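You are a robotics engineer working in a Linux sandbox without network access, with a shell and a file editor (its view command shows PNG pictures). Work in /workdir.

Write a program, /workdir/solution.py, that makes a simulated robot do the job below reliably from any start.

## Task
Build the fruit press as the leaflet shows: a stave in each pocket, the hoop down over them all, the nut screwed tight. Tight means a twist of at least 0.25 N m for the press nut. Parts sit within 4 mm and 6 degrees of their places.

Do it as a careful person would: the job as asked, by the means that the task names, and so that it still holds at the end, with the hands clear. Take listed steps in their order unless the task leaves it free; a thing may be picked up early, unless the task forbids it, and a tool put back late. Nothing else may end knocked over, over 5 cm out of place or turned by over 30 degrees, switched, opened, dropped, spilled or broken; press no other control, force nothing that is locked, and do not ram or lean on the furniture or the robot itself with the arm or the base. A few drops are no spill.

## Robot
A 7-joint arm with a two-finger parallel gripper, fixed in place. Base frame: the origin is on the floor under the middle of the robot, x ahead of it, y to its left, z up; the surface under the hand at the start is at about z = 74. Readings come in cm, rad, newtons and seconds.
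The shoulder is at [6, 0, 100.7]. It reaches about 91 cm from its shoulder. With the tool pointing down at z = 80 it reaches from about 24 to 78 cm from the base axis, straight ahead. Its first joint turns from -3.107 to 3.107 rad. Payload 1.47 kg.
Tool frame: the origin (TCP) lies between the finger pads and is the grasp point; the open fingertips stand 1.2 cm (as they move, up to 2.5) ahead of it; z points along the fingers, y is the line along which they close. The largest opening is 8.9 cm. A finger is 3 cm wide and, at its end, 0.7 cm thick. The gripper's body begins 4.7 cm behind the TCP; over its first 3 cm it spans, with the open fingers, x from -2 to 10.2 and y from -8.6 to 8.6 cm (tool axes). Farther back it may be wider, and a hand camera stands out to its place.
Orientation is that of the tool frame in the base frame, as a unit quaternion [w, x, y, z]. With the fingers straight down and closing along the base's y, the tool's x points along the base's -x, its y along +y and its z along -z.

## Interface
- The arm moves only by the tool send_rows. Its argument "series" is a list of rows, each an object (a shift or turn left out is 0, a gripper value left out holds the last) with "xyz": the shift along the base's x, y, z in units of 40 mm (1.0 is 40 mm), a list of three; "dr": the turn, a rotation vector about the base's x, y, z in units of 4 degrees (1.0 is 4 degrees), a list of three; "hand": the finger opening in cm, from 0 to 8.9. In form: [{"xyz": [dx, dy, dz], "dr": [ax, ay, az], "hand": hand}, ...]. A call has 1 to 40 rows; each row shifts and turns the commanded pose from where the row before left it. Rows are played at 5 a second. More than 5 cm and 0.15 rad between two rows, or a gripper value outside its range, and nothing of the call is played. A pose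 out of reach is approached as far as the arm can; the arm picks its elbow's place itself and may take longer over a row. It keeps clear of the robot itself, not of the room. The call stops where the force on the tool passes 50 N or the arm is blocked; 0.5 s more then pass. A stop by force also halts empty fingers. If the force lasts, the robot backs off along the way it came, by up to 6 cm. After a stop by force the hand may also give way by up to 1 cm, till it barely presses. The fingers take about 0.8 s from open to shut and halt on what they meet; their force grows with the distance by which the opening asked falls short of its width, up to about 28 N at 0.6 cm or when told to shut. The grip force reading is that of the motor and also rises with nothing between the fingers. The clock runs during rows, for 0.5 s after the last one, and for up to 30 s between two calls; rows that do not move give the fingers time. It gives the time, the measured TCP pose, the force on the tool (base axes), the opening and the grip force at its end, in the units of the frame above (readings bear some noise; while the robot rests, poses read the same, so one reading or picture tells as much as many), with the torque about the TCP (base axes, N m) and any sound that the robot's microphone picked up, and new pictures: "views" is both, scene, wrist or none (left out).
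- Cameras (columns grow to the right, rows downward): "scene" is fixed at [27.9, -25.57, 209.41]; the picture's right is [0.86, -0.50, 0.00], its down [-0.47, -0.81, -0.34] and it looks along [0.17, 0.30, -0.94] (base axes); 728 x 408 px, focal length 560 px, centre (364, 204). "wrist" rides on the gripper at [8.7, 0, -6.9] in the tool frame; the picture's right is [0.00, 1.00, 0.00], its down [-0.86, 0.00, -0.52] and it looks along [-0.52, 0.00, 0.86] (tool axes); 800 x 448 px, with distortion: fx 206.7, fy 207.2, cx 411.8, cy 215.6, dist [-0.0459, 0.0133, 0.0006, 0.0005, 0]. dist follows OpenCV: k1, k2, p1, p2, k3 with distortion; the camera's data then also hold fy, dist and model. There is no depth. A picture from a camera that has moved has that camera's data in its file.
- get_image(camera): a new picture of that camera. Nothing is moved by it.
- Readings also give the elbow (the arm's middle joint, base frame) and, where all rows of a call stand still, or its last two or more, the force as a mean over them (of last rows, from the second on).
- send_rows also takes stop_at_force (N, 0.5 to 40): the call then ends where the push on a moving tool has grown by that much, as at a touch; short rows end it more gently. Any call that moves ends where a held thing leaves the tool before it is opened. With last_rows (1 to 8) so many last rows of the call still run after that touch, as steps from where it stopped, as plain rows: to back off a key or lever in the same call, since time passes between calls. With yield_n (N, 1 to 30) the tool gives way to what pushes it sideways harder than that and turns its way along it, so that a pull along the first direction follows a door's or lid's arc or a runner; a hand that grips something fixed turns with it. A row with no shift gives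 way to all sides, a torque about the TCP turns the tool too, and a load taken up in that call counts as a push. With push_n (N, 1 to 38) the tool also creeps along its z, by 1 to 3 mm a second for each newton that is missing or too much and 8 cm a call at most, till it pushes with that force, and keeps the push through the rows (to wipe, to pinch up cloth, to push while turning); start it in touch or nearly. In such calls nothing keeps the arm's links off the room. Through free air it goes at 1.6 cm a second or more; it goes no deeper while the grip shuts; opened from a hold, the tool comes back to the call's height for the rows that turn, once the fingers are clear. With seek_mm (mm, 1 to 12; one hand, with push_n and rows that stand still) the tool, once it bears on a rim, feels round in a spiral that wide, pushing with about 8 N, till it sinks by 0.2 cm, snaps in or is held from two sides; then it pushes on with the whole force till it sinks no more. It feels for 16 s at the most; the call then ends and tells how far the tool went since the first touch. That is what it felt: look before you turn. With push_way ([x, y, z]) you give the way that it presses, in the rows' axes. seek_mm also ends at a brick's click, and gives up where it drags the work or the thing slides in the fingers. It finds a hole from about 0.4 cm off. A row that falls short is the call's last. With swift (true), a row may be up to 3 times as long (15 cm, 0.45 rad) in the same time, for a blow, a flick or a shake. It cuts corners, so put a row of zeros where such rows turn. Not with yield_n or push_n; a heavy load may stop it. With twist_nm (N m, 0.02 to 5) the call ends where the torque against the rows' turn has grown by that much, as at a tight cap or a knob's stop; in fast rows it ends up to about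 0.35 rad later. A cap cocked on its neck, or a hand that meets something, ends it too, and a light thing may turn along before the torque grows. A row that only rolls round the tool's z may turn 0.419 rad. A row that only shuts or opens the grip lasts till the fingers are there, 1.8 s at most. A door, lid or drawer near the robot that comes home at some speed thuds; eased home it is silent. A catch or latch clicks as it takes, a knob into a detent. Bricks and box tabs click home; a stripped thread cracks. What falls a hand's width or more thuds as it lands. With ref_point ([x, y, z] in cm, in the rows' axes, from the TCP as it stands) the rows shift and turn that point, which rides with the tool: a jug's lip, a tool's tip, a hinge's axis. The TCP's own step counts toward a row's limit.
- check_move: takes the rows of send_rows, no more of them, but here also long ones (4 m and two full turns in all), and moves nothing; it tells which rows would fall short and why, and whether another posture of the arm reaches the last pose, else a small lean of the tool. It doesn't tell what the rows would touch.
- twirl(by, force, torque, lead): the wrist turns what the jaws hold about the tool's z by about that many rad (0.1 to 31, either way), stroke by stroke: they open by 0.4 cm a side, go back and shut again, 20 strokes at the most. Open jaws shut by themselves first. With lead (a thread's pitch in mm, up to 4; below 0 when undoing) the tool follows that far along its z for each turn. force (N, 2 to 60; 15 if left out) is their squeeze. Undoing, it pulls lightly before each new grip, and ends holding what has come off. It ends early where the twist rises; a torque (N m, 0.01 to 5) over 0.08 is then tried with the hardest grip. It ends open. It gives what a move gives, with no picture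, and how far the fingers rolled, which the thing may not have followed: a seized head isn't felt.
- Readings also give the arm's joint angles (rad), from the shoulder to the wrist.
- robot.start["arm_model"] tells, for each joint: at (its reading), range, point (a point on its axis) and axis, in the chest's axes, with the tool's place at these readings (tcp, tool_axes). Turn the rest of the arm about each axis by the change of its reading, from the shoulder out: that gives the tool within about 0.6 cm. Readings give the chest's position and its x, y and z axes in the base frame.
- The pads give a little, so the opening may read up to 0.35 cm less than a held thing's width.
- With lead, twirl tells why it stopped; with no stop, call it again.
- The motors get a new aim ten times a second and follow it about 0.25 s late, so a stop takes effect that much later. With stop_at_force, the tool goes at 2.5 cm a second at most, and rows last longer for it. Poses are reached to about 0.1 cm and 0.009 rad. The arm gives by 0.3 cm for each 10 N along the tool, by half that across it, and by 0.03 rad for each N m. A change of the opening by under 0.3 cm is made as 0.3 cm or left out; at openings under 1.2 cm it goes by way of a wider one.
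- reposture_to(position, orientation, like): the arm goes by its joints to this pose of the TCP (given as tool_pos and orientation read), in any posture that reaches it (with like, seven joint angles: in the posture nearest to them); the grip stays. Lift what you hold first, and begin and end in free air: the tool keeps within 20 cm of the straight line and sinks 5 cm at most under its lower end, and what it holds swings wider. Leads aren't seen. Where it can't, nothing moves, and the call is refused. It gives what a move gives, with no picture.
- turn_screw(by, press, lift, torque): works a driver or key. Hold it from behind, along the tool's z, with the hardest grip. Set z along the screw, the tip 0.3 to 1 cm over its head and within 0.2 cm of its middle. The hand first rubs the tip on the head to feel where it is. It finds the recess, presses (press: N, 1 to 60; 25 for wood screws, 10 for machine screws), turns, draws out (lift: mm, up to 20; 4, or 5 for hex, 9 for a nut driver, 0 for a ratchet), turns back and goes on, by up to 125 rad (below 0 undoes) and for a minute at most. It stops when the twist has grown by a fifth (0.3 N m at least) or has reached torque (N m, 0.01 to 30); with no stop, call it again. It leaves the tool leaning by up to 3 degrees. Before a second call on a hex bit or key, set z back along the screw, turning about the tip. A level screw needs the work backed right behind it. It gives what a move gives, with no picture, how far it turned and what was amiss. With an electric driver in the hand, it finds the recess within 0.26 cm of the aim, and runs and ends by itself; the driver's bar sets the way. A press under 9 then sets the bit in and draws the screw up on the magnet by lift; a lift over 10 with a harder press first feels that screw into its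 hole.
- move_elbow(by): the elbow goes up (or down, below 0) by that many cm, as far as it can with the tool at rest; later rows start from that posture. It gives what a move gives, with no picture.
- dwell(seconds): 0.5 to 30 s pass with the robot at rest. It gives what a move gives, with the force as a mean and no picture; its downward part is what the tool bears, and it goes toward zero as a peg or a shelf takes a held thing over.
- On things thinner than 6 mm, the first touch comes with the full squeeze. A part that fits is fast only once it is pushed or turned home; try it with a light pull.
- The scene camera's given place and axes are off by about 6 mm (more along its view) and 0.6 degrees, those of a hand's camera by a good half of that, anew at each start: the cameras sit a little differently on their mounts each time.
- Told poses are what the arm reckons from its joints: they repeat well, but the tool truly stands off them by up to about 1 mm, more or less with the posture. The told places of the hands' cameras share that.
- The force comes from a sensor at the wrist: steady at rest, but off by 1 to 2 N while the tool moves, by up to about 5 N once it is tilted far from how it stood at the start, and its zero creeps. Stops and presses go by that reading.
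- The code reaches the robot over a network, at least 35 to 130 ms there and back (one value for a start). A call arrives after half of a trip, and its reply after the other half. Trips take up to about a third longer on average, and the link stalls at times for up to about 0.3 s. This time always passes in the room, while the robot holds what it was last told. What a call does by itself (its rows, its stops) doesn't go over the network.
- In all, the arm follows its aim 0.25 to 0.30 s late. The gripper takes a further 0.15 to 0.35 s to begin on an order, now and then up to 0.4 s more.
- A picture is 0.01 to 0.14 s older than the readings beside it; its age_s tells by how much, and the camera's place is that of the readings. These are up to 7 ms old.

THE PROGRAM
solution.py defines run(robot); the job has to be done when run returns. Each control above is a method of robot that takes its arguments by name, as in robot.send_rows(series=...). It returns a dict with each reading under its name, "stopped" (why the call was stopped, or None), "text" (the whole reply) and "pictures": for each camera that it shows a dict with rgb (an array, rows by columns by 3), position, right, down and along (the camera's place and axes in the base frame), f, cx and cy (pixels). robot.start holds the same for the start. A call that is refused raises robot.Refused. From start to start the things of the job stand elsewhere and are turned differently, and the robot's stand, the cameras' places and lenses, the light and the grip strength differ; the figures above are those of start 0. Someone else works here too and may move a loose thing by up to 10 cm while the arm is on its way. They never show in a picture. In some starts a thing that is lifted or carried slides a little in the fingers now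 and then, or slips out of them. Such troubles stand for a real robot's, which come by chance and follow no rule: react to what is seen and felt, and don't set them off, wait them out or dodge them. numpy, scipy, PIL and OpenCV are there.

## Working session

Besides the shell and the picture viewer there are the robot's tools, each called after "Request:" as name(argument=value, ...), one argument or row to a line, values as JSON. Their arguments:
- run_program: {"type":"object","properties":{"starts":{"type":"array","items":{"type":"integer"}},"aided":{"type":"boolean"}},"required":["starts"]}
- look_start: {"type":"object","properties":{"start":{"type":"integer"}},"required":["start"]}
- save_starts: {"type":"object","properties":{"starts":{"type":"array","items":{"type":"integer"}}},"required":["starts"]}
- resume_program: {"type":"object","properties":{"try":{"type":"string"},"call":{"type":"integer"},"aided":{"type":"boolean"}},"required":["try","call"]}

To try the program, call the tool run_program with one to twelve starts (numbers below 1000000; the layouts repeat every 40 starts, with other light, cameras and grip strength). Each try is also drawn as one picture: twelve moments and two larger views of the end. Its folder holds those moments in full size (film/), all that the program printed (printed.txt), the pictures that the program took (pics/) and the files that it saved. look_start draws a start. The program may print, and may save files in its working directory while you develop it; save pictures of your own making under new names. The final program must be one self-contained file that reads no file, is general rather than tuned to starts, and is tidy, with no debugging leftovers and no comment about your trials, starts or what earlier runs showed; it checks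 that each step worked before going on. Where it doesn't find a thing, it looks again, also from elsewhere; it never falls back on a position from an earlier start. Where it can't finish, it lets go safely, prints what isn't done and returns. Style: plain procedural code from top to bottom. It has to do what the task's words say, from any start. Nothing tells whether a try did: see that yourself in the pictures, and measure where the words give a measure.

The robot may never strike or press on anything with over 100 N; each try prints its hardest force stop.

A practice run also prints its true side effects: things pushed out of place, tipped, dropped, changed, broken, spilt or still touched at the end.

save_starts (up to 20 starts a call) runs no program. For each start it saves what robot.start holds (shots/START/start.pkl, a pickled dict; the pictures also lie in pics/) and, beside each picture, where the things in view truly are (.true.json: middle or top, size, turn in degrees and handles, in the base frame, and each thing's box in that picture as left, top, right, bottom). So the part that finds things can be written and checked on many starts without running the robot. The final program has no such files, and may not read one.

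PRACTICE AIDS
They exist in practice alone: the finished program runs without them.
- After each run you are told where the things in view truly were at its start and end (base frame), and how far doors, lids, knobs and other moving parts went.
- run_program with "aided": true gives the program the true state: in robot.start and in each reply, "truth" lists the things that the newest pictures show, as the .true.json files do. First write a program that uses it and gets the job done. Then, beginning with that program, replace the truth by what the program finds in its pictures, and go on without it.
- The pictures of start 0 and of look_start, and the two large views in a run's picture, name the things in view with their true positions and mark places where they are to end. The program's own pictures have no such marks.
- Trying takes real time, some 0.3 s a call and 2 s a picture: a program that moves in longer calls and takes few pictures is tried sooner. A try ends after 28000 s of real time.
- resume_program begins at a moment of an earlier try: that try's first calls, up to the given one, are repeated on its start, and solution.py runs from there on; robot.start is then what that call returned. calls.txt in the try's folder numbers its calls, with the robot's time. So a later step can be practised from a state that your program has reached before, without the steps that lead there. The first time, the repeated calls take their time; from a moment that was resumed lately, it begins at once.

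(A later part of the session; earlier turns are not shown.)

```bash
cd /workdir; cat src/e_find.py
```

```text
# ---------------------------------------------------------------- finding things

LEVEL = (0.5, 0.5, 0.01, 0.001, 0.001, 0.1)      # doubt about a thing that stands flat
PROPPED = (0.5, 0.5, 0.01, 0.005, 0.005, 0.1)    # doubt about a thing that leans at a known height
LOOSE = (0.5, 0.5, 0.5, 0.3, 0.3, 0.3)           # doubt about a thing that may lie any way


def middle_of(kind, frame):
    return apply(frame, kind.middle)


def around(frame, without=None):
    """The known things that might hide something at this pose."""
    return [thing for name, thing in things.items()
            if name != without and thing.kind not in (TRAY, RACK, CLUTTER) and apart(thing.pose, frame) < 18]


def resting(kind, axes, level):
    """A part's pose in a given attitude with its middle over the origin, lying on a level."""
    points = apply(axes, kind.skin)
    return shifted(axes, -middle_of(kind, axes) * (1, 1, 0) + UP * (level + 0.05 - points[:, 2].min()))


def squared(frame):
    """The nearest attitude that has one of its axes upright."""
    axis = frame[:3, abs(frame[2, :3]).argmax()]
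    turn = np.cross(axis * np.sign(axis[2]), UP)
    return pose(axes=rot(turn / np.sinc(np.arccos(min(abs(axis[2]), 1)) / np.pi)) @ frame[:3, :3])


def angle_between(one, other):
    return np.linalg.norm(turn_of(one @ inverse(other)))


def refine(name, kind, guess, views, ground):
    """Fit a pose to pictures and judge it. A part cannot sink into the ground, and is likelier to lie flat on it than not."""
    others = around(guess, name)
    if kind in (PAN, TRAY, RACK):
        return fit(kind, guess, views, LEVEL, others)
    free, mark = fit(kind, guess, views, LOOSE, others)
    frame, middle, sunk = free, middle_of(kind, free), dip(ground, free, kind.skin)
    if sunk > 0:
        frame, mark = fit(kind, shifted(free, UP * sunk), views, PROPPED, others, reaches=(3, 2, 1.5, 1.5))
    for level in (TABLE, BOARD):
        flat = shifted(resting(kind, squared(free), level), middle * (1, 1, 0))
        if angle_between(flat, free) < 0.5 and abs(middle_of(kind, flat)[2] - middle[2]) < 0.8:
            flat, flat_mark = fit(kind, flat, views, LEVEL, others, reaches=(4, 3, 2, 1.5, 1.5))
            if flat_mark > 0.93 * mark and abs(dip(ground, flat, kind.skin)) < 0.3:
                frame, mark = flat, flat_mark
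    return frame, mark * likeness(kind, frame, views, others)


def inset(place):
    """How far a place lies inside the outline around both boards, where there is surely table."""
    boards = np.vstack([apply(things[board].pose, things[board].kind.edges[:, :3]) for board in ("rack", "tray")])
    return cv2.pointPolygonTest(cv2.convexHull(boards[:, :2].astype(np.float32)), place[:2].tolist(), True)


def plausible(kind, frame, heights):
    """Whether a thing at this pose would be on the table, neither inside other things nor hanging in the air."""
    points = apply(frame, kind.skin[::7])
    depths = heights[cells(points)] - points[:, 2]
    if kind in (PAN, TRAY, RACK):
        return kind is PAN or np.mean(depths > -0.3) < 0.1
    return inset(middle_of(kind, frame)) > -8 and np.mean(depths > 0.3) < 0.75 and depths.max() > -0.9


def locate(name, kind, views, place, radius, hints=(), fallen=False):
    """The pose near a place at which the pictures best show a thing, and its mark as a share of a clear one.

    The hints are poses to try first. With `fallen`, all attitudes are tried where the usual ones do not show it clearly.
    """
    heights = terrain(0.25, without=[name])
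    ground = cv2.erode(terrain(without=set(things) - {"rack", "tray"}), np.ones((3, 3)))
    fits = [(None, 0)] + [refine(name, kind, hint, views, ground) for hint in hints]
    if kind in (PAN, TRAY, RACK):
        searches = [([shifted(rest, UP * TABLE) for rest in kind.rests], None, 12)]
    else:
        searches = [([resting(kind, rest, level) for rest in kind.rests for level in (TABLE, BOARD)], None, 12)]
        if fallen:
            searches.append(([resting(kind, fall, BOARD) for fall in kind.falls], terrain(without=[name]), 40))
    for rests, support, most in searches:
        if max(mark for _, mark in fits) > kind.clear:
            break
        tried = []
        for guess in scan(kind, rests, views, place, radius, support):
            middle = middle_of(kind, guess)
            fresh = len(tried) < most and sum(np.linalg.norm(middle - other) < 2.5 for other in tried) < most / 3
            if fresh and plausible(kind, guess, heights):
                tried.append(middle)
                frame, mark = refine(name, kind, guess, views, ground)
                fits.append((frame, mark * plausible(kind, frame, heights)))
    frame, mark = max(fits, key=lambda entry: entry[1])
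    return frame, mark / kind.clear


def glance(place, distance):
    """Two pictures of a stretch of the table."""
    return [look(place - 12 * heading(bearing(place)), distance, pitch=0.55), look(place, distance, pitch=0.3)]


def inspect(name, kind, guess, least=0.7):
    """Look at a thing from close by and note its exact pose. False where it is not there."""
    things[name] = thing = Bag(kind=kind, pose=guess, fitted=False, views=[])
    middle = middle_of(kind, guess)
    if kind in (PAN, TRAY, RACK):
        thing.views = glance(middle, 31)
    else:
        pitch = np.clip((reach_of(middle) - 55) / 45, 0.1, 0.65)
        distance = 21 if kind is HOOP else 18
        thing.views = [look(middle, distance, -0.4, pitch + 0.5), look(middle, distance, 0, pitch)]
    thing.pose, share = locate(name, kind, thing.views, middle, 4, [guess], fallen=True)
    if share < least:
        del things[name]
    return name in things


def find(name, kind, near, views=None, radius=14):
    """Look for a thing near a place, then all over the table; at first only a clear sight of it will do."""
    things.pop(name, None)
    near = np.array([*near[:2], BOARD])
    sweep = [arm.shoulder * (1, 1, 0) + UP * BOARD + reach * heading(angle)
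             for reach in (45, 70) for angle in np.arange(-1.5, 1.6, 0.5)]
    sweep.sort(key=lambda place: np.linalg.norm(place - near))
    for least in (0.85, 0.6):
        for place in [near] + sweep:
            fallen = least < 0.7 or np.linalg.norm(place - near) < 20
            guess, share = locate(name, kind, views or glance(place, 27 if place is near else 42), place, radius, fallen=fallen)
            if share > 0.55 and inspect(name, kind, guess, least):
                return
            views, radius = None, 20
    raise Missing(f"the {name} is nowhere to be seen")


def face_spout(frame, views):
    """Of the ten turns that fit the pan's pockets, the one that puts the red spout at its -y."""
    spots = np.array([(x, y, 2.4) for x in (-0.3, 0, 0.3) for y in (-9.5, -9.8)])
    redness = []
    for turn in spins(10):
        colours = []
        for view in views:
            camera = view.tool @ eye.mount
            seen = ~blocked([ring(0, 8.9, 2.8, 4.7)], spots, apply(inverse(frame @ turn), camera[:3, 3]))
            colours.append(sample(view.image, project(camera, apply(frame @ turn, spots))[None])[0][seen])
        colours = np.vstack(colours + [np.ones(3)])
        redness.append(np.median(colours[:, 0] / (colours.sum(1) + 10)))
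    return frame @ spins(10)[np.argmax(redness)]


def fit_mount(guess, views):
    """Fit the pan's pose and the camera's place on the hand together, starting from several places around the told one."""
    fits = []
    for x, y in np.ndindex(5, 5):
        eye.mount = shifted(eye.told_mount, (0.45 * (x - 2), 0.45 * (y - 2), 0))
        frame, _ = fit(PAN, guess, views[-1:], (1, 1, 0.3, 0.001, 0.001, 0.2), reaches=(10, 8, 6, 4, 3, 2))
        frame, mark = fit(PAN, levelled(frame, TABLE), views, (1, 1, 0.02, 0.001, 0.001, 0.1), reaches=(8, 6, 4, 3, 3, 2, 2, 2),
                          mount_doubt=(0.4, 0.4, 0.4, 0.006, 0.006, 0.006))
        fits.append((mark, frame, eye.mount))
    _, frame, eye.mount = max(fits, key=lambda entry: entry[0])
    return fit(PAN, levelled(frame, TABLE), views, (1, 1, 0.02, 0.001, 0.001, 0.1), reaches=(3, 2, 2, 1.5, 1.5, 1.5),
               mount_doubt=(0.4, 0.4, 0.4, 0.006, 0.006, 0.006))[0]


def calibrate(guess):
    """Look at the pan from all sides to learn its pose and the camera's place. False where the pictures disagree."""
    things["pan"] = pan = Bag(kind=PAN, pose=guess, fitted=False)
    target = guess[:3, 3] + 4 * UP
    pan.views = [look(target, distance, turn, pitch) for distance, turn, pitch in
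                 ((24, -2.2, 0), (24, -1.57, -0.4), (24, 0, 0.54), (24, 1.57, -0.4), (24, 2.0, 0), (30, 0, 0.54))]
    frame = levelled(fit_mount(guess, pan.views), TABLE)
    pan.pose = face_spout(frame, pan.views)
    marks = [agreement(PAN, frame, [view]) for view in pan.views]
    return min(marks) > 0.8 * max(*marks, PAN.clear)


def find_pan():
    for angle in (0, 0.7, -0.7, 1.4, -1.4) * 2:
        place = arm.shoulder * (1, 1, 0) + UP * TABLE + 52 * heading(angle)
        view = look(place, 42, pitch=0.75)
        guess, share = locate("pan", PAN, [view], place, 38)
        if share > 0.55 and calibrate(guess):
            return view
        eye.mount = eye.told_mount
    raise Missing("the pan is nowhere to be seen")


def survey():
    """Find the pan, the two boards and the parts on and beside them."""
    things.clear()
    views = [find_pan(), things["pan"].views[-1]]
    centre = things["pan"].pose[:3, 3]
    find("rack", RACK, centre, views, 45)
    rack = things["rack"]
    for name, (x, y) in zip(STAVES, SOCKETS):
        things[name] = Bag(kind=STAVE, pose=rack.pose @ pose((x, y, BOARD - TABLE)), fitted=False, views=rack.views)
    things["clutter"] = Bag(kind=CLUTTER, pose=rack.pose, fitted=False)
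    find("tray", TRAY, centre, views, 45)
    tray = things["tray"]
    for name, kind in PARTS.items():
        guess, share = locate(name, kind, tray.views, tray.pose[:3, 3], 24)
        if share < 0.55:
            find(name, kind, tray.pose[:3, 3])
        else:
            things[name] = Bag(kind=kind, pose=guess, fitted=False, views=[])


def wake(robot):
    """Take in the start's readings and bring the arm into a plain posture, high over the table."""
    start, camera = robot.start, robot.start["pictures"]["wrist"]
    arm.robot, arm.held, arm.readings, arm.failed_grips = robot, None, 1, []
    arm.shoulder = np.add(start["chest position"], np.dot(start["arm_model"]["point"][0], start["chest axes"]))
    note(start)
    arm.aim = arm.tool
    eye.f, eye.fy, eye.cx, eye.cy = (float(camera[key]) for key in ("f", "fy", "cx", "cy"))
    eye.dist = [float(value) for value in camera["dist"]]
    axes = Rotation.from_matrix(np.c_[camera["right"], camera["down"], camera["along"]]).as_matrix()
    eye.mount = eye.told_mount = inverse(arm.tool) @ pose(camera["position"], axes)
    play([shifted(arm.aim, UP * lift) for lift in np.linspace(0, max(0, TABLE + 36 - arm.tool[2, 3]), 6)])
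    angle = float(np.clip(bearing(arm.tool[:3, 3]), -0.6, 0.6))
    reposture(pose(arm.shoulder * (1, 1, 0) + 38 * heading(angle) + UP * (TABLE + 36), attitude(angle)))
```

```bash
cd /workdir; sed -n 1,260p src/f_handle.py
```

```text
# ---------------------------------------------------------------- taking a part

def easiest(grip, goals):
    """The goals for a part in this grip that the arm can reach and rise from, the easiest first."""
    tools = np.reshape(goals, (-1, 4, 4)) @ grip.tool
    costs = strain(tools) + strain(pose(7 * UP) @ tools)
    return [goals[index] for index in np.argsort(costs) if costs[index] < np.inf]


def has_room(heights, tool, width):
    """Whether the hand, from a little open to shut on a part of this width, keeps above the heights."""
    return dip(heights, tool, hand_skin(width, min(width + 1.6, 8.9))) < -0.04


def free_spots(kind, near, heights):
    """Flat places on and between the boards with room to set a part down and take it afresh, the nearest first."""
    footprint = skin_of([ring(0, max(np.hypot(*kind.skin.T[:2]).max() + 0.7, 3), 0, 0.1)], 0.5)
    places = [arm.shoulder * (1, 1, 0) + reach * heading(angle) for reach in np.arange(36, 71, 1.5) for angle in np.arange(-1.8, 1.8, 0.03)]
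    spots = []
    for place in sorted(places, key=lambda place: np.linalg.norm(place - near)):
        if inset(place) > 3 and all(np.hypot(*(place - spot)[:2]) > 4 for spot in spots):
            under = heights[cells(footprint + place)]
            if np.ptp(under) < 0.3 and under.max() < BOARD + 0.3:
                spots.append(place + UP * under.max())
    return spots[:14]


def handy_grips(kind, place, heights):
    """The grips for which arm and hand have room at a part's pose, the best first, each with the frame that it counts from."""
    choices = [(place @ twin, grip) for twin in [np.eye(4)] + kind.twins for grip in kind.grips]
    tools = np.array([frame @ grip.tool for frame, grip in choices])
    costs = (strain(tools) + strain(tools @ pose(-7 * UP))) / 2 + [grip.cost for _, grip in choices]
    costs += sum(1.0 / (1 + np.linalg.norm(tools - failed, axis=(1, 2))) for failed in arm.failed_grips)
    for index in np.argsort(costs)[:np.isfinite(costs).sum()]:
        if has_room(heights, tools[index], choices[index][1].width):
            yield choices[index]


def set_down_goals(kind, grip, attitude_there, spots, heights):
    """Poses at the spots, in one attitude but any turn, at which the hand can let go of a part."""
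    rest = resting(kind, attitude_there, 0)
    goals = easiest(grip, [pose(spot) @ turn @ rest for spot in spots for turn in spins(12)])
    return [goal for goal in goals[:60] if has_room(heights, goal @ grip.tool, grip.width)]


def plan_to_stand(kind, place, spots, heights):
    """A grip and a free spot to stand a part upright. A squat part may be let go leaning, as it rights itself."""
    for frame, grip in handy_grips(kind, place, heights):
        ease = np.clip(grip.pitch, -0.35, 0.35) if kind in (NUT, SPACER) and abs(grip.pitch) > 0.8 else 0
        if grip.tool[2, 2] < 0.1 and abs(grip.tool[2, 1]) < 0.1:
            for goal in set_down_goals(kind, grip, pose(axes=rot(-ease * grip.tool[:3, 1])), spots, heights):
                return frame, grip, goal, False


def plan(name, seat):
    """Choose a grip and where to take the part: to its seat if it can, else upright to a free spot, else to where it can be stood up.

    Returns the part's pose as the grip counts it, the grip, the goal, and whether that is the seat; None where no grip will do.
    """
    kind, place, heights = things[name].kind, things[name].pose, terrain(0.25, without=[name])
    for frame, grip in handy_grips(kind, place, heights):
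        if grip.seats:
            for goal in easiest(grip, [things["pan"].pose @ seat @ turn for turn in kind.alike]):
                return frame, grip, goal, True
    spots = free_spots(kind, place[:3, 3], heights)
    choice = plan_to_stand(kind, place, spots, heights)
    if choice:
        return choice
    for frame, grip in islice(handy_grips(kind, place, heights), 5):
        goals = set_down_goals(kind, grip, squared(frame), spots, heights)
        for goal in sorted(goals, key=lambda goal: goal[:3, 2] @ heading(bearing(goal[:3, 3])))[:8]:
            choice = choice or (frame, grip, goal, False)
            if plan_to_stand(kind, goal, spots, heights):
                return frame, grip, goal, False
    return choice


def grasp(name, frame, grip):
    """Shut the fingers on a thing, after a last look at it."""
    thing = things[name]
    travel(frame @ grip.tool @ pose(-7 * UP), hand=min(grip.width + 1.6, 8.9))
    view, others = snap(), around(frame, name)
    if angle_between(frame, squared(frame)) < 0.01:
        frame, _ = fit(thing.kind, frame, [view], (*LEVEL[:5], 0.004), others, reaches=(5, 4, 3, 2, 1.5))
    else:
        frame, _ = fit(thing.kind, frame, thing.views + [view], LOOSE, others, reaches=(3, 2, 1.5, 1.5))
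    if agreement(thing.kind, frame, [view], others) < 0.5 * thing.kind.clear:
        raise Trouble("it is no longer where it was")
    thing.pose, tool = frame, frame @ grip.tool
    arm.failed_grips.append(tool)
    go(tool @ pose(-3 * UP))
    if feel(tool, 6, 0.3) and apart(arm.tool, tool) > 0.3:
        raise Trouble("the fingers met something on the way to it")
    go(tool)
    settle(tool)
    set_hand(0)
    if abs(arm.opening - grip.width) > 0.5:
        raise Trouble("the fingers missed it")
    error = inverse(tool) @ arm.tool
    in_hand = inverse(grip.tool @ pose(error[:3, 3] * (1, 0, 1), rot(turn_of(error) * (0, 1, 0))))
    arm.held = Bag(name=name, kind=thing.kind, pose=in_hand, first_pose=in_hand, width=arm.opening)


def take(name, frame, grip):
    """Pick a part up. One that lies under the pan's rim is first drawn out."""
    grasp(name, frame, grip)
    part = things.pop(name)
    points = apply(part.pose, part.kind.skin) - things["pan"].pose[:3, 3]
    distances = np.hypot(*points.T[:2])
    under = (distances < PAN_RADIUS) & (points[:, 2] < PAN_UNDERSIDE)
    if under.any():
        go(shifted(arm.aim, UP * np.clip(PAN_UNDERSIDE - 0.2 - points[under, 2].max(), 0.1, 1.2)), step=0.7)
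        feel(shifted(arm.aim, (PAN_RADIUS + 0.5 - distances.min()) * heading(azimuth(points[distances.argmin()]))), 6, 0.3)
    go(shifted(arm.aim, UP * (2.2 if part.kind is STAVE else 1.2)), step=0.7)
    arm.failed_grips.pop()


def tool_for(goal):
    return goal @ inverse(arm.held.pose)


def held_height():
    return (arm.tool @ arm.held.pose)[2, 3]


def measure_held(view):
    """Fit how the part sits between the pads, which leave it free to slide and to swing about the closing line."""
    held = arm.held
    pads = view.tool @ pose((0, 0, fingertip(held.width) - 0.8))
    kind, doubt = held.kind, (0.3, 0.05, 0.3, 0.02, 0.05, 0.08 if held.kind is HOOP else 0.02)
    if kind is STAVE:
        kind, doubt = HELD_STAVE, (0.2, 0.03, 0.15, 0.01, 0.02, 0.003)
    start = view.tool @ held.pose
    frame, mark = fit(kind, start, [view], doubt, around(start), reaches=(5, 4, 3, 2), about=pads)
    for swing in sorted(np.arange(-12, 13) * 0.125, key=abs):
        if mark > 0.8 * kind.clear:
            break
        for x, z in np.ndindex(3, 3):
            moved = pads @ pose((0.4 * x - 0.4, 0, 0.4 * z - 0.4), rot((0, swing, 0))) @ inverse(pads) @ start
            other, other_mark = fit(kind, moved, [view], doubt, around(start), reaches=(6, 4, 3, 2, 2), about=pads)
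            if other_mark > mark + 0.05 and (abs(swing) < 0.2 or other_mark > 0.7 * kind.clear):
                frame, mark = other, other_mark
    held.pose = inverse(view.tool) @ frame
    if angle_between(held.pose, held.first_pose) > 0.3:
        raise Trouble("it has swung round in the fingers")


def let_go(spare, rise):
    """Open the fingers a little and rise clear of the part."""
    width, arm.held = arm.opening, None
    set_hand(min(width + spare, 8.9))
    with suppress(Trouble):
        go(shifted(arm.aim, rise * UP), step=1.0)


def set_down(goal, doubt=0.7):
    """Stand the held part on a free spot, feeling for the last stretch."""
    name, kind = arm.held.name, arm.held.kind
    travel(tool_for(shifted(goal, UP * (doubt + 0.8))))
    go(tool_for(shifted(goal, UP * doubt)))
    feel(tool_for(shifted(goal, -0.4 * UP)), 3, 0.1)
    things[name] = Bag(kind=kind, pose=goal if tilt_of(goal) > 0.4 else levelled(goal, goal[2, 3]), fitted=False, views=[])
    let_go(1.6, 3)


def put_aside():
    """Set the held part down on the nearest free spot, upright if that is easy, else as it hangs."""
    held, heights = arm.held, terrain(0.25)
    frame, grip = arm.tool @ held.pose, Bag(tool=inverse(held.pose), width=round(held.width, 1))
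    spots = free_spots(held.kind, frame[:3, 3], heights)
    for attitude_there in [np.eye(4)] * int(tilt_of(frame) < 0.6) + [pose(axes=frame[:3, :3]), pose(axes=attitude(0)) @ held.pose]:
        for goal in set_down_goals(held.kind, grip, attitude_there, spots, heights - 1.5):
            return set_down(goal, 3.0)
    raise Trouble("there is no room to set it down")


# ---------------------------------------------------------------- keeping track of the pan

def press():
    """The names of the pan and of all that sits in it."""
    return ["pan"] + [name for name, thing in things.items() if thing.fitted]


def move_pan(frame):
    change = levelled(frame, TABLE) @ inverse(things["pan"].pose)
    for name in press():
        things[name].pose = change @ things[name].pose


def pan_is_there(view, least=0.6):
    """Whether a picture shows the pan about where it was, with at least this share of its usual clearness."""
    pan = things["pan"].pose
    frame, mark = fit(PAN, pan, [view], (0.1, 0.1, 0.005, 0.0005, 0.0005, 0.01), around(pan, "pan"), reaches=(5, 4, 3, 2, 1.5))
    if mark > least * PAN.clear:
        move_pan(frame)
    return mark > least * PAN.clear


def refind_pan():
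    centre = things["pan"].pose[:3, 3]
    views = glance(centre + 4 * UP, 36)
    frame, share = locate("pan", PAN, views, centre, 16, [things["pan"].pose])
    if share < 0.55:
        raise Trouble("the pan is no longer to be seen")
    move_pan(frame)
    views = [look(frame[:3, 3] + 4 * UP, 28, turn, 0.3) for turn in (-1.5, 0, 1.5)]
    move_pan(face_spout(fit(PAN, frame, views, LEVEL, around(frame, "pan"))[0], views))


def pan_is_handy():
    """Whether upright fingers reach all the pan's pockets."""
    return 33 < reach_of(things["pan"].pose[:3, 3]) < 63.4


def fetch_pan():
    """Slide the pan by its spindle to the nearest free place where it is handy. It is too heavy to lift, so it is only eased."""
    refind_pan()
    centre, heights = things["pan"].pose[:3, 3], terrain(without=press())
    footprint = skin_of([ring(0, 9.7, 0, 0.1)], 0.7)

    def effort(place):
        crowding = np.mean(heights[cells(footprint + np.linspace(centre, place, 8)[:, None])] > TABLE + 0.5)
        return np.linalg.norm(place - centre) + 500 * crowding + max(0, 4 - inset(place))

    reach = np.clip(reach_of(centre), 36, 62.3)
    place = min((arm.shoulder * (1, 1, 0) + UP * TABLE + reach * heading(bearing(centre) + angle) for angle in np.linspace(-0.2, 0.2, 41)), key=effort)
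    choice = next(handy_grips(PAN, things["pan"].pose, terrain(0.25, without=["pan"])), None)
    if not choice:
        raise Trouble("the pan cannot be brought within reach")
    grasp("pan", *choice)
    start = arm.tool
    try:
        go(shifted(arm.aim, 0.35 * UP))
        feel(shifted(arm.aim, place - centre), 25, 0.4)
    finally:
        move_pan(shifted(things["pan"].pose, (arm.tool - start)[:3, 3]))
        let_go(2.4, 5)
    refind_pan()


# ---------------------------------------------------------------- putting a part in its place

def way_round(start, end):
    """Waypoints for a stave that keep it outside the pan on its way to the end, as far as the arm's reach allows."""
    centre = things["pan"].pose[:3, 3] * (1, 1, 0)
    (first, distance), (last, radius) = ((azimuth(each[:3, 3] - centre), np.hypot(*(each[:3, 3] - centre)[:2])) for each in (start, end))
    sweep = wrap(last - first)
    sweep = np.sign(sweep) * max(0, abs(sweep) - np.arccos(min(1, radius / distance)))
    way = []
    for angle in last - np.linspace(sweep, 0, int(abs(sweep) / 0.5) + 2):
        places = [centre + UP * end[2, 3] + length * heading(angle) for length in np.linspace(radius, 5.2, 12)]
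        way.append(pose(next((place for place in places if 27 < reach_of(place) < 68.7), places[-1]), end[:3, :3]))
    return way[:-1] + [shifted(way[-1], UP * max(0, dip(terrain(1.0), way[-1], STAVE.skin) + 0.7))]


def hover(seat, above):
    """Carry the held part to a pose given from its seat, and look at how it and the pan stand."""
    for least in (0.82, 0.7, 0.6):
        if not pan_is_handy():
```

```bash
cd /workdir; sed -n 260,480p src/f_handle.py; cat src/z_run.py
```

```text
        if not pan_is_handy():
            raise Trouble("the pan has been moved out of reach")
        goal = things["pan"].pose @ above @ seat
        way = way_round(arm.tool @ arm.held.pose, goal) if arm.held.kind is STAVE else [goal]
        travel(*[tool_for(each) for each in way])
        view = snap()
        if pan_is_there(view, least):
            measure_held(view)
            return
        refind_pan()
    raise Trouble("the pan does not stay in its place")


def insert(goal, mouth, entry, offsets, force):
    """Lower the held part until it is `entry` cm into an opening at the height `mouth`, trying beside it where it lands on the edge."""
    for offset in offsets:
        aim = shifted(goal, offset + UP * (mouth - goal[2, 3]))
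        above = tool_for(shifted(aim, 0.45 * UP))
        go(shifted(arm.aim, UP * max(0, above[2, 3] - arm.aim[2, 3])), above, step=1.5)
        settle(above, arm.held.pose[:3, 3])
        feel(tool_for(shifted(aim, -UP * (entry + 0.3))), force, 0.12)
        if held_height() < mouth - entry:
            return
    go(shifted(arm.aim, UP))
    raise Trouble("it does not go in")


def lower(height, force):
    """Slide the entered part on down to a height, as far as it goes with a light push."""
    for _ in range(2):
        if not feel(shifted(arm.aim, UP * (height - held_height())), force, 0.25) or held_height() < height + 0.3:
            return


def spiral(step):
    return [np.zeros(3)] + [turns * step * heading(2 * np.pi * k / count) for turns, count in ((1, 6), (2, 10)) for k in range(count)]


def touch(name, kind, seat):
    """Press lightly on a part's top with the fingertips, astride the spindle if it is on that, and note whether it sits in its place."""
    goal = things["pan"].pose @ seat
    opening, above = (0, 1.9) if kind is STAVE else (2.0, 3.4)
    upright = rot(-lean_and_roll(arm.aim)[0]) @ arm.aim[:3, :3]
    top = pose(goal[:3, 3] + UP * (2 * kind.middle[2] + fingertip(opening)), upright)
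    go(shifted(top, above * UP), hand=opening)
    settle(shifted(top, above * UP), within=0.15)
    touched = feel(shifted(top, -0.5 * UP), 4, 0.25)
    if touched and arm.tool[2, 3] > top[2, 3] + 0.25:
        feel(shifted(top, -0.5 * UP), 12, 0.15)
    proud = arm.tool[2, 3] - top[2, 3]
    go(shifted(top, (above + 0.6) * UP))
    if not touched:
        raise Trouble("it is not in its place")
    things[name] = Bag(kind=kind, pose=shifted(goal, UP * proud * (proud > 0.3)), fitted=proud <= 0.3, views=[])
    if proud > 0.3:
        raise Trouble("it stands proud")


def put_stave(seat):
    """Bring a stave in from outside the ring, between its neighbours, and down into its pocket."""
    name, outward = arm.held.name, seat[:3, 3] * (1, 1, 0) / 5.2
    hover(seat, pose(5.3 * outward + 2.4 * UP))
    goal = things["pan"].pose @ seat
    outward = things["pan"].pose[:3, :3] @ outward
    along, offset = np.cross(UP, outward), (arm.tool @ arm.held.pose - goal)[:3, 3]
    over = shifted(goal, UP * max(offset[2], 2.4))
    go(tool_for(shifted(over, offset @ outward * outward)), tool_for(over), step=1.2)
    if offset[2] > 3.5 and feel(tool_for(shifted(goal, 2.4 * UP)), 6, 0.4):
        raise Trouble("it does not pass between its neighbours")
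    insert(goal, goal[2, 3] + 1.7, 0.4, [a * along + b * outward for b in (0, 0.2, -0.2) for a in (0, 0.14, -0.14, 0.28, -0.28)], 10)
    lower(goal[2, 3] + 0.05, 10)
    let_go(0.6, 3.8)
    touch(name, STAVE, seat)


def see_seated(name, kind, seat):
    """Look whether a part that was just let go sits in its place, and note where it is."""
    goal = things["pan"].pose @ seat
    view, others = snap(), around(goal)
    doubt = (0.08, 0.08, 0.5, 0.02, 0.02, 0.1)
    fits = [fit(kind, shifted(goal, UP * lift), [view], doubt, others) for lift in np.arange(0, SPINDLE_TOP - seat[2, 3], 0.6)]
    frame, mark = max(fits, key=lambda entry: entry[1] + 0.05 * (apart(entry[0], goal) < 0.6))
    if mark < 0.5 * kind.clear:
        raise Trouble("it is not on the press")
    good = apart(frame, goal) < 0.25 + 0.025 * apart(goal, view.tool @ eye.mount)
    things[name] = Bag(kind=kind, pose=goal if good else frame, fitted=good, views=[])
    if not good:
        raise Trouble("it has not slid down")


def put_hoop(seat):
    hover(seat, pose(UP * (SPINDLE_TOP + 0.9 - seat[2, 3])))
    goal = things["pan"].pose @ seat
    go(tool_for(shifted(goal, UP * (held_height() - goal[2, 3]))))
    insert(goal, goal[2, 3] + 1.6, 0.6, spiral(0.2), 4)
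    lower(goal[2, 3], 5)
    let_go(1.0, 5)
    see_seated("hoop", HOOP, seat)


def thread_on(seat, entry):
    """Lower the held part over the spindle's tip."""
    for _ in range(3):
        hover(seat, pose(UP * (SPINDLE_TOP + 0.9 - seat[2, 3])))
        insert(things["pan"].pose @ seat, TABLE + SPINDLE_TOP, entry, spiral(0.15), 5)
        if pan_is_there(snap()):
            return
        go(shifted(arm.aim, 2 * UP))
    raise Trouble("the pan does not stay in its place")


def put_on_spindle(seat):
    """Take a part down the spindle as far as the hand has room; from there it slides."""
    name, kind = arm.held.name, arm.held.kind
    thread_on(seat, 0.8)
    goal = things["pan"].pose @ seat
    room = dip(terrain(), tool_for(goal), hand_skin(round(arm.opening, 1), round(arm.opening + 0.9, 1)))
    lower(goal[2, 3] + max(0.05, min(room + 0.3, SPINDLE_TOP - seat[2, 3] - 1)), 7)
    let_go(0.9, 5)
    if kind in (SPACER, WASHER):
        touch(name, kind, seat)
    else:
        see_seated(name, kind, seat)


# ---------------------------------------------------------------- screwing the nut down

NUT_SEAT = TABLE + 13.0     # the height of the nut's underside when it bears on the washer
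LAST_ROLL = -1.7            # the wrist's roll at the end of a stroke
TIGHT = 0.55                # N m: the twist asked for, with a margin


def over_spindle(roll, tips):
    """The tool over the spindle with its fingertips at a height."""
    centre = things["pan"].pose[:3, 3]
    return pose((*centre[:2], tips + fingertip(3.0)), attitude(bearing(centre) + roll))


def turned(angle):
    """The commanded pose turned about the upright axis of the held nut."""
    axis = pose((arm.aim @ arm.held.pose)[:3, 3])
    return axis @ spin(angle) @ inverse(axis) @ arm.aim


def stroke(last_roll=LAST_ROLL):
    """Turn the nut until the wrist has this roll, pressing lightly. True where the twist has begun to rise."""
    sweep = last_roll - lean_and_roll(arm.aim)[1]
    return play([turned(angle) for angle in np.linspace(0, sweep, int(abs(sweep) / 0.14) + 2)[1:]], push_n=5, twist_nm=0.2)


def start_nut(seat):
    thread_on(seat, 0.3)
    stroke()


def see_nut():
    """Let go of the nut and look from above how it stands on the spindle. None where it is not there."""
    arm.held = None
    set_hand(4.3)
    go(over_spindle(lean_and_roll(arm.aim)[1], TABLE + SPINDLE_TOP + 2.8))
    view, top = snap(), things["pan"].pose @ pose((0, 0, SPINDLE_TOP - 1))
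    guesses = [shifted(top @ turn, UP * lift) for turn in spins(36)[:18] for lift in (-0.4, 0.2)]
    guess = max(guesses, key=lambda frame: agreement(NUT, frame, [view]))
    nut, mark = fit(NUT, guess, [view], (0.05, 0.05, 0.5, 0.01, 0.01, 0.2))
    return nut if mark > 0.5 * NUT.clear else None


def regrip(nut):
    """Turn the wrist back and grip the nut's hub across its wings."""
    roll = LAST_ROLL + 0.8 + (azimuth(nut[:3, 0]) - bearing(nut[:3, 3]) - LAST_ROLL - 0.8) % np.pi
    tool = over_spindle(roll, TABLE + SPINDLE_TOP - 0.8)
    go(shifted(tool, 3.6 * UP))
    if feel(tool, 6, 0.4) and apart(arm.tool, tool) > 0.5:
        raise Trouble("the fingers met its wings")
    settle(tool)
    set_hand(0)
    if abs(arm.opening - 3.0) > 0.4:
        raise Trouble("the fingers missed it")
    arm.held = Bag(name="nut", kind=NUT, pose=inverse(arm.tool) @ pose(nut[:3, 3], rot(UP * azimuth(tool[:3, 0]))), width=arm.opening)


def tighten():
    """Turn on in small steps until the wrist feels the nut's twist. False where it does not come."""
    while lean_and_roll(arm.aim)[1] > LAST_ROLL - 0.2:
        play([turned(-0.05)] * 3)
        if arm.torque[2] > TIGHT:
            return True
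    return False


def screw_down():
    """Turn the nut, stroke by stroke, until it is tight on the washer. False where it has come off the spindle."""
    tight = False
    for _ in range(40):
        try:
            nut = see_nut()
            if nut is None:
                refind_pan()
                travel(over_spindle(0, TABLE + SPINDLE_TOP + 2.8))
                nut = see_nut()
            if nut is None:
                return False
            down = nut[2, 3] < NUT_SEAT + 0.4
            if tight and down:
                return True
            tight = False
            regrip(nut)
            if stroke():
                if down:
                    tight = tighten()
                else:
                    stroke(2.2)
        except Trouble as trouble:
            print(f"nut: {trouble}")
    raise Trouble("the nut does not screw down")

# ---------------------------------------------------------------- the job

ATTEMPTS = 20       # for each part


def withdraw():
    """After a mishap, open fingers that hold nothing a little, and rise."""
    with suppress(Trouble):
        if not arm.held:
            set_hand(min(arm.opening + 1.0, 8.9))
            go(shifted(arm.aim, 6 * UP), step=1.0)


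def found_on_press(name, kind, seat):
    """Look, and if need be feel, whether a part that was lost over the pan has dropped into it."""
    centre = things["pan"].pose[:3, 3]
    if not pan_is_there(look(centre + 4 * UP, 30, pitch=0.3), 0.7):
        refind_pan()
    if not inspect(name, kind, things["pan"].pose @ seat, 0.85) and kind in (SPACER, WASHER) and pan_is_handy():
        with suppress(Trouble):
            travel(over_spindle(0, TABLE + SPINDLE_TOP + 3))
            touch(name, kind, seat)
    return name in things


def track(name, kind, seat, last_seen, sure):
    """Make sure where a part is, and whether it is in its place already."""
    if name in things and not (sure and things[name].views):
        inspect(name, kind, things[name].pose)
    if name not in things and not (np.hypot(*(last_seen - things["pan"].pose[:3, 3])[:2]) < 10 and found_on_press(name, kind, seat)):
        find(name, kind, last_seen)
    offset = middle_of(kind, things[name].pose) - middle_of(kind, things["pan"].pose @ seat)
    if kind is not NUT and np.linalg.norm(offset) < 0.35 and abs(things[name].pose[2, 2]) > 0.995:
        things[name].fitted = True


def prepare():
    for _ in range(3):
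        try:
            return survey()
        except Trouble as trouble:
            print(f"looking round: {trouble}")
            withdraw()
    raise Trouble("the parts were not all found, so nothing has been built")


def install(name, kind, seat, put):
    """Bring one part to its seat (a pose in the pan's frame), starting over after a mishap."""
    last_seen, sure, misses, stuck = things["pan"].pose[:3, 3], True, 0, 0
    arm.failed_grips = []
    for _ in range(ATTEMPTS):
        try:
            if arm.held and (misses > 1 or arm.held.name != name or not pan_is_handy()):
                put_aside()
            if not arm.held:
                if not pan_is_handy():
                    fetch_pan()
                if name in things:
                    last_seen = middle_of(kind, things[name].pose)
                track(name, kind, seat, last_seen, sure)
                if things[name].fitted:
                    return
                choice = plan(name, seat)
                if not choice:
                    stuck += 1
                    raise Trouble("no grip reaches it")
                frame, grip, goal, to_seat = choice
                place, misses = inverse(things["pan"].pose) @ goal, 0 if to_seat else 2
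                take(name, frame, grip)
                if not to_seat:
                    set_down(goal)
                    continue
            put(place)
            return
        except Trouble as trouble:
            print(f"{name}: {trouble}")
            last_seen, sure, misses = arm.tool[:3, 3], False, misses + 1
            withdraw()
            if stuck > 2:
                break
    raise Trouble(f"the {name} is not in its place")


def fill_pocket(seat):
    """Put the loose stave that is nearest to the pan into a pocket; if that fails, the next one."""
    names = [name for name in STAVES if name not in press()]
    names.sort(key=lambda name: apart(things[name].pose, things["pan"].pose) if name in things else 0)
    for name in names[:3]:
        with suppress(Trouble):
            return install(name, STAVE, seat, put_stave)
    raise Trouble("a pocket is still without its stave")


def fit_nut():
    for _ in range(3):
        pan = things["pan"].pose
        install("nut", NUT, spin(bearing(pan[:3, 3]) + 1.5 - azimuth(pan[:3, 0])) @ pose((0, 0, NUT_SEAT - TABLE)), start_nut)
        if screw_down():
            return
        print("nut: it has come off the spindle")
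    raise Trouble("the nut does not stay on the spindle")


def run(robot):
    try:
        wake(robot)
        prepare()
        install("strainer", STRAINER, pose((0, 0, 3.4)), put_on_spindle)
        install("plate", PLATE, pose((0, 0, 4.8)), put_on_spindle)
        for turn in spins(10):
            fill_pocket(turn @ pose((5.2, 0, 3.4)))
        install("hoop", HOOP, pose((0, 0, 9.4)), put_hoop)
        install("spacer", SPACER, pose((0, 0, 9.0)), put_on_spindle)
        install("washer", WASHER, pose((0, 0, 12.2)), put_on_spindle)
        fit_nut()
        print("The press is built.")
    except (Trouble, Missing) as trouble:
        print(f"Not done: {trouble}. On the pan so far: {', '.join(press()[1:]) or 'nothing'}.")
        with suppress(Trouble):
            if arm.held:
                put_aside()
    withdraw()
```

```bash
cd /workdir; cat dev/hook.py dev/ed.py dev/run_drop.py dev/replay.sh dev/t.py dev/show.py dev/rep.py dev/lg.sh; ls dev; ls runs | tail -40; df -h . | tail -1
```

```text
# ================= development hook (not part of the final program)
import pickle, time, builtins, json
DEV = Bag(n=0, truth=None, log=open("log.txt", "w"), t0=time.time(), sim=0, calls=0, quiet=False, prints=0, last='')
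np.set_printoptions(precision=2, suppress=True, linewidth=200)
def log(*a):
    builtins.print(f"[{DEV.calls} {DEV.sim:.0f}s]", *a, file=DEV.log, flush=True)
def ypr(f): return np.r_[f[:3, 3], np.degrees(azimuth(f[:3, 0])), np.degrees(tilt_of(f))].round(2)
class Spy:
    def __init__(s, robot): s._r = robot; s.start = robot.start; s.Refused = robot.Refused
    def __getattr__(s, name):
        f = getattr(s._r, name)
        def call(**kw):
            if name == "send_rows" and globals().get("meddle"): kw = meddle(kw)
            r = f(**kw); DEV.calls += 1; DEV.sim = r.get("time_s", DEV.sim)
            if name == "get_image":
                DEV.truth = r.get("truth")
                rec = dict(rgb=r["pictures"]["wrist"]["rgb"], tool=arm.tool, opening=arm.opening, truth=DEV.truth, eye=dict(vars(eye)), shoulder=arm.shoulder,
                           things={k: t.pose for k, t in things.items()}, held=arm.held and (arm.held.name, arm.held.pose), call=DEV.calls)
                pickle.dump(rec, open(f"v{DEV.n:03d}.pkl", "wb")); log("pic", DEV.n); DEV.n += 1
            elif "tool_pos" in r:
                heard = [l for l in r["text"].split("\n") if "heard" in l]
                log(" ", name, len(kw.get("series", [])), {k: v for k, v in kw.items() if k not in ("series", "like", "position", "orientation")} or "", r["tool_pos"], "F", r["force"], "T", r["wrist_torque"], "w", r["gripper_width"], "J", np.round(r["joint angles"], 1), (r["stopped"] or "")[:60], *heard)
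            return r
        return call
def print(*a):
    DEV.last = " ".join(map(str, a)); DEV.prints += 1; log("PRINT", *a)
_fit = fit
KINDS = {id(v): k for k, v in list(globals().items()) if isinstance(v, Bag) and hasattr(v, "solids")}
def fit(kind, start, views, *a, **k):
    f, m = _fit(kind, start, views, *a, **k)
    if not DEV.quiet: log("    fit", KINDS.get(id(kind)), len(views), ypr(start), "->", ypr(f), round(float(m), 2))
    return f, m
def _trace(n):
    f = globals()[n]
    def g(*a, **k):
        log("STEP", n, a[0] if a and isinstance(a[0], str) else ""); return f(*a, **k)
    globals()[n] = g
for _n in "install insert lower touch set_down put_aside fetch_pan refind_pan find inspect grasp hover let_go see_seated regrip see_nut found_on_press untwist".split():
    if _n != "untwist": _trace(_n)
_locate = locate
def locate(name, kind, views, place, radius, *a, **k):
    DEV.quiet = True; t = time.time()
    try: f, m = _locate(name, kind, views, place, radius, *a, **k)
    finally: DEV.quiet = False
    tr = ""
    if f is not None and DEV.truth:
        mid = middle_of(kind, f); key = name.split()[0]
        c = [t_ for t_ in DEV.truth if key in t_["name"] and "board" not in t_["name"]]
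        if c: b = min(c, key=lambda t_: np.linalg.norm(mid - t_["centre"])); tr = f"truth off {np.linalg.norm(mid - b['centre']):.2f} tilt {b['tilt']}"
    log("LOCATE", name, radius, f is not None and ypr(f), round(float(m), 2), f"{time.time() - t:.0f}s", tr); return f, m
_plan = plan
def plan(name, seat):
    r = _plan(name, seat)
    if r: log("PLAN", name, ypr(r[0]), "w", r[1].width, "pitch", round(np.degrees(r[1].pitch)), "goal", ypr(r[2]), r[3])
    return r
_fm = fit_mount
def fit_mount(g, v):
    DEV.quiet = True; f = _fm(g, v); DEV.quiet = False
    log("    fit PAN 6", ypr(f), np.round([agreement(PAN, f, [x]) for x in v], 2)); return f
_run = run
def run(robot):
    try: _run(Spy(robot))
    except Exception:
        import traceback; print(traceback.format_exc()[-400:])
    builtins.print(DEV.last, "| prints", DEV.prints, "sim", DEV.sim, "calls", DEV.calls, "pics", DEV.n, "real", round(time.time() - DEV.t0))
import re
def sub(f,a,b,n=1):
    s=open(f).read(); assert s.count(a)>=1,(f,a[:60]); assert n==0 or s.count(a)==n,(f,a[:60],s.count(a)); open(f,'w').write(s.replace(a,b))
def fn(f,name,new):
    s=open(f).read(); m=re.search(r'^def %s\(.*?(?=^\S|\Z)'%name,s,re.S|re.M) if False else re.search(r'^def %s\(.*?\n(?=\n\n\S|\n*\Z)'%name,s,re.S|re.M)
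    assert m,(f,name); open(f,'w').write(s[:m.start()]+new.strip('\n')+'\n'+s[m.end():])
A,B,C,D,E_,F,Z=['/workdir/src/%s.py'%n for n in 'a_base b_parts c_vision d_arm e_find f_handle z_run'.split()]

# forced drops: the first carry of some parts is cut short and the fingers open
DROP = Bag(done=set(), rng=None, in_hover=False)
def meddle(kw):
    rows = kw["series"]
    if DROP.rng is None: DROP.rng = np.random.default_rng(int(abs(arm.shoulder[2] * 1000 + eye.f * 1000 if hasattr(eye, "f") else 0)) % 100000 + 1)
    if not (DROP.in_hover and arm.held and len(rows) > 8) or arm.held.name in DROP.done: return kw
    DROP.done.add(arm.held.name)
    if DROP.rng.random() > (0.45 if arm.held.kind is STAVE else 0.5): return kw
    k = DROP.rng.integers(2, min(len(rows) - 2, 27))
    rows = [dict(r) for r in rows[:k + 3]]; rows[k]["hand"] = min(8.9, arm.opening + 1.2)
    log("DROP", arm.held.name, k, len(kw["series"]))
    return dict(series=rows + [{}] * 2 + [{"xyz": [0, 0, 0.5]}] * 2 + [{"hand": 0}] + [{}] * 4)
_hover0 = hover
def hover(*a):
    DROP.in_hover = True
    try: _hover0(*a)
    finally: DROP.in_hover = False
#!/bin/bash
cd /workdir; export OMP_NUM_THREADS=1; rm -f /tmp/c?.png
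(python3 dev/replay.py 0 "$@" > /tmp/c0.txt 2>&1 & python3 dev/replay.py 1 "$@" > /tmp/c1.txt 2>&1; wait); cat /tmp/c0.txt /tmp/c1.txt | sed -E 's/ +/ /g; s/\[ /[/g'
python3 -c "
import cv2,numpy as np; cv2.imwrite('/tmp/m.png',np.vstack([cv2.imread('/tmp/c0.png'),cv2.imread('/tmp/c1.png')]))"
import sys,glob,pickle,time,numpy as np,cv2
sys.path.insert(0,'/workdir/dev')
import cam as C
exec("".join(open(f).read() for f in sorted(glob.glob("/workdir/src/[a-z]_*.py"))),globals())
np.set_printoptions(precision=3,suppress=True,linewidth=170)
def qpose(r):
    q=r['orientation']; return pose(r['tool_pos'],Rotation.from_quat([q[1],q[2],q[3],q[0]]).as_matrix())
def oldview(f):
    c=C.load(f); v=make_view(c['rgb'],qpose(c['last']),c['last']['gripper_width']); v.rgb=c['rgb']; v.truth=c['truth']
    eye.f,eye.fy,eye.cx,eye.cy,eye.dist=c['f'],c['fy'],c['cx'],c['cy'],[float(x) for x in c['dist']]
    return v
NOM=pose((8.69,0,-6.95),Rotation.from_matrix(np.array([[0,1,0],[-0.856,0,-0.517],[-0.517,0,0.856]]).T).as_matrix())
x4=np.load('/workdir/dev/cal4.npy'); M4=NOM@pose(x4[:3],rot(-x4[3:6]))
def over(v,items,centre,half,size=400,gam=1.3,others=(),txt=''):
    cam=v.tool@eye.mount; u=project(cam,np.array(centre,float)); d=max(3,apply(inverse(cam),np.array(centre,float))[2]); s=size/(2*half*eye.f/d)
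    M=np.array([[s,0,size/2-s*u[0]],[0,s,size/2-s*u[1]]])
    im=cv2.warpAffine(np.ascontiguousarray(v.rgb[:,:,::-1]),M,(size,size),flags=cv2.INTER_CUBIC); im=(255*(im/255.)**(1/gam)).astype(np.uint8)
    for kind,fr in items:
        P=outline(kind,fr,v,others)[:,:3] if hasattr(kind,'solids') else apply(fr,kind[:,:3])
        for p in project(cam,P)*s+M[:,2]: cv2.circle(im,(int(round(p[0]*4)),int(round(p[1]*4))),4,(0,255,0),-1,cv2.LINE_AA,2)
    if txt: cv2.putText(im,txt,(3,14),0,0.5,(0,255,255),1)
    return im
def ypr(f): return np.r_[f[:3,3],np.degrees(azimuth(f[:3,0])),np.degrees(tilt_of(f))].round(2)
def groupfit(kind,groups,frame,V,others=(),reach=1.5,its=6):
    "groups: name->(fn(a,b)->edges,a,b); fits a,b of each with the pose fixed"
    out={}
    for name,(fn,*x) in groups.items():
        x=np.array(x,float)
        for it in range(its):
            A=np.eye(len(x))*4.; b=np.zeros(len(x)); cl=[]; rs=[]
            for i,v in enumerate(V):
                fr=frame[i] if isinstance(frame,list) else frame
                cam=v.tool@eye.mount; E=fn(*x)
                k2=Bag(solids=kind.solids,edges=np.c_[E]); vis=outline(k2,fr,v,others); m=(np.abs(E[:,None,:]-vis[None]).sum(2)<1e-9).any(1) if len(vis) else np.zeros(len(E),bool)
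                if m.sum()<3: continue
                px,n=traced(cam,carried(fr,E[m])); off,c=edge_offsets(v.image,px,n,reach)
                J=[]
                for k in range(len(x)):
                    E2=fn(*(x+1e-3*np.eye(len(x))[k])); J.append(((project(cam,apply(fr,E2[m,:3]))-px)*n).sum(1)/1e-3 if len(E2)==len(E) else 0*off)
                J=np.array(J).T; w=c/(1+(off/0.7)**2); A+=J.T@(w[:,None]*J); b+=J.T@(w*off); cl.append(c); rs.append(off[c>0.5])
            x+=np.linalg.solve(A,b)
        rs=np.concatenate(rs); out[name]=x; print(name,x,'clear',np.concatenate(cl).mean().round(2),'mad',np.median(np.abs(rs)).round(2),len(rs))
    return out
KN={'clutter':CLUTTER,'pan':PAN,'rack':RACK,'tray':TRAY,**PARTS}
def kindof(n): return STAVE if 'stave' in n else KN[n]
def rec(d,i,restore=True):
    r=pickle.load(open(f'{d}/v{i:03d}.pkl','rb')); vars(eye).update(r['eye']); arm.shoulder=r['shoulder']
    v=make_view(r['rgb'],r['tool'],r['opening']); v.rgb=r['rgb']; v.truth=r['truth']; v.call=r['call']
    if r['held']: v.held=Bag(name=r['held'][0],kind=kindof(r['held'][0]),pose=r['held'][1],width=r['opening'])
    if restore:
        things.clear()
        for n,p in r['things'].items(): things[n]=Bag(kind=kindof(n),pose=p,fitted=False,views=[])
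    return v
def why(name):
    thing=things[name]; kind=thing.kind; heights=terrain(0.25,without=[name])
    frames=[thing.pose]+[thing.pose@t for t in kind.twins]; ch=[(f,g) for f in frames for g in kind.grips]
    tools=np.array([f@g.tool for f,g in ch]); c=strain(tools)+strain(tools@pose(-7*UP)); ok=np.where(c<np.inf)[0]
    sk={w:hand_skin(w,min(w+1.6,8.9)) for w in {g.width for g in kind.grips}}
    d=np.array([dip(heights,tools[i],sk[ch[i][1].width]) for i in ok]); print(name,len(ch),len(ok),'clear',(d<-0.04).sum(),np.sort(d)[:3],sorted({(ch[i][1].width,round(np.degrees(ch[i][1].pitch))) for i in ok[d<-0.04]}),len(free_spots(kind,thing.pose[:3,3],heights)))
    return ch,ok[d<-0.04],sk,heights
# show.py run:name:call ... -> /tmp/m.png : the last picture before that call with the thing's pose as known afterwards
exec(open('/workdir/dev/t.py').read())
import re,os
ims=[]
for a in sys.argv[1:]:
    run,name,call=a.split(':')[:3]; d='/workdir/runs/'+run; name=name.replace('_',' '); half=float((a.split(':')+[9])[3])
    pic=[int(l.split()[-1]) for l in open(d+'/log.txt') if ' pic ' in l and int(l[1:].split()[0])<=int(call)][-1]
    if os.path.exists(f'{d}/v{pic+1:03d}.pkl'): rec(d,pic+1)
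    if name not in things or not os.path.exists(f'{d}/v{pic+1:03d}.pkl'): rec(d,pic)
    v=rec(d,pic,False)
    t=things.get(name) or Bag(kind=v.held.kind,pose=v.tool@v.held.pose)
    print(a,'pic',pic,ypr(t.pose))
    ims.append(over(v,[(t.kind,t.pose)],middle_of(t.kind,t.pose),half,340,others=around(t.pose,name),txt=a))
ims+=[ims[0]*0]*(-len(ims)%4 if len(ims)>4 else 0)
cv2.imwrite('/tmp/m.png',np.vstack([np.hstack(ims[i:i+4]) for i in range(0,len(ims),4)]))
# rep.py rundirs: short report of each try
import sys,re,os
for d in sys.argv[1:]:
    L=open(d+'/log.txt').read().split('\n'); P=open(d+'/printed.txt').read().strip().split('\n')
    seq=''; cur=None; j3=0; ne=nr=0
    for l in L:
        m=re.search(r'STEP (\w+) ?(.*)',l)
        if m:
            cur=m.group(1)
            if cur=='install': seq+=' '+m.group(2).replace('stave ','')[:3]+':'
            elif cur in ('set_down','fetch_pan','refind_pan','find','put_aside'): seq+='{%s}'%cur[:4]
            continue
        m=re.search(r'J \[([^\]]*)\]',l)
        if m: j3=max(j3,abs(float(m.group(1).split()[2])))
        ne+='move_elbow' in l; nr+='reposture_to' in l
        if 'stop_at_force' in l:
            st='stopped' in l
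            if cur=='insert': seq+='x' if st else 'i'
            elif cur=='lower': seq+='S' if st else 'L'
            elif cur=='touch' and "12}" in l: seq+='!'
        elif "push_n" in l: seq+='T' if 'stopped' in l else 't'
        if 'PRINT' in l: seq+='[P%s]'%l[1:].split()[0]
        elif 'heard' in l: seq+='<%s>'%l.split('heard')[1].strip(': ')[:8]
    print('==',os.path.basename(d),seq,f'| j3 {j3} elb {ne} rep {nr}'); print('   '+' | '.join(P)[:600])
#!/bin/bash
# lg.sh run pattern before after [count] [width] ; J=1 keeps the joints
if [ -z "$J" ]; then X='s/ J \[[^]]*\]//'; else X='s/ T \[[^]]*\]//'; fi
grep -m${5:-1} -B$3 -A$4 -E "$2" runs/$1/log.txt | sed -E "s/ +/ /g; s/send_rows/sr/; s/\{.stop_at_force.: ([0-9.]+)\}/f\1/; $X; s/\[ /[/g; s/ \]/]/g; s/stopped in row ([0-9]+): the force.*/STOP\1/" | cut -c1-${6:-150}
M4.npy
_state.py
ba.py
base.py
build.sh
cal4.npy
calib.py
cam.py
cases.py
cmp.py
ed.py
hook.py
kin.py
lg.sh
lib.py
mot.py
rep.py
replay.py
replay.sh
resume.py
run_drag.py
run_drop.py
run_elbow.py
run_nut.py
run_survey.py
sheet0.png
sheet1.png
sheet2.png
sheet3.png
sheet4.png
show.py
state.py
t.py
tab.py
tint.pkl
tint.py
v.png
v2.png
010_start4
011_start4
012_start4
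013_start4
014_start14
014_start2
014_start30
014_start33
014_start6
014_start9
015_start14
015_start2
015_start9
016_start9
017_start21
017_start3
017_start30
017_start4
017_start6
017_start8
018_start30
019_start27
019_start3
019_start30
019_start4
019_start6
019_start8
020_start27
021_start12
021_start24
021_start27
021_start32
021_start36
021_start4
022_start0
022_start14
022_start2
022_start33
022_start34
022_start9
/dev/vda        252G  6.0G   76G   8% /
```

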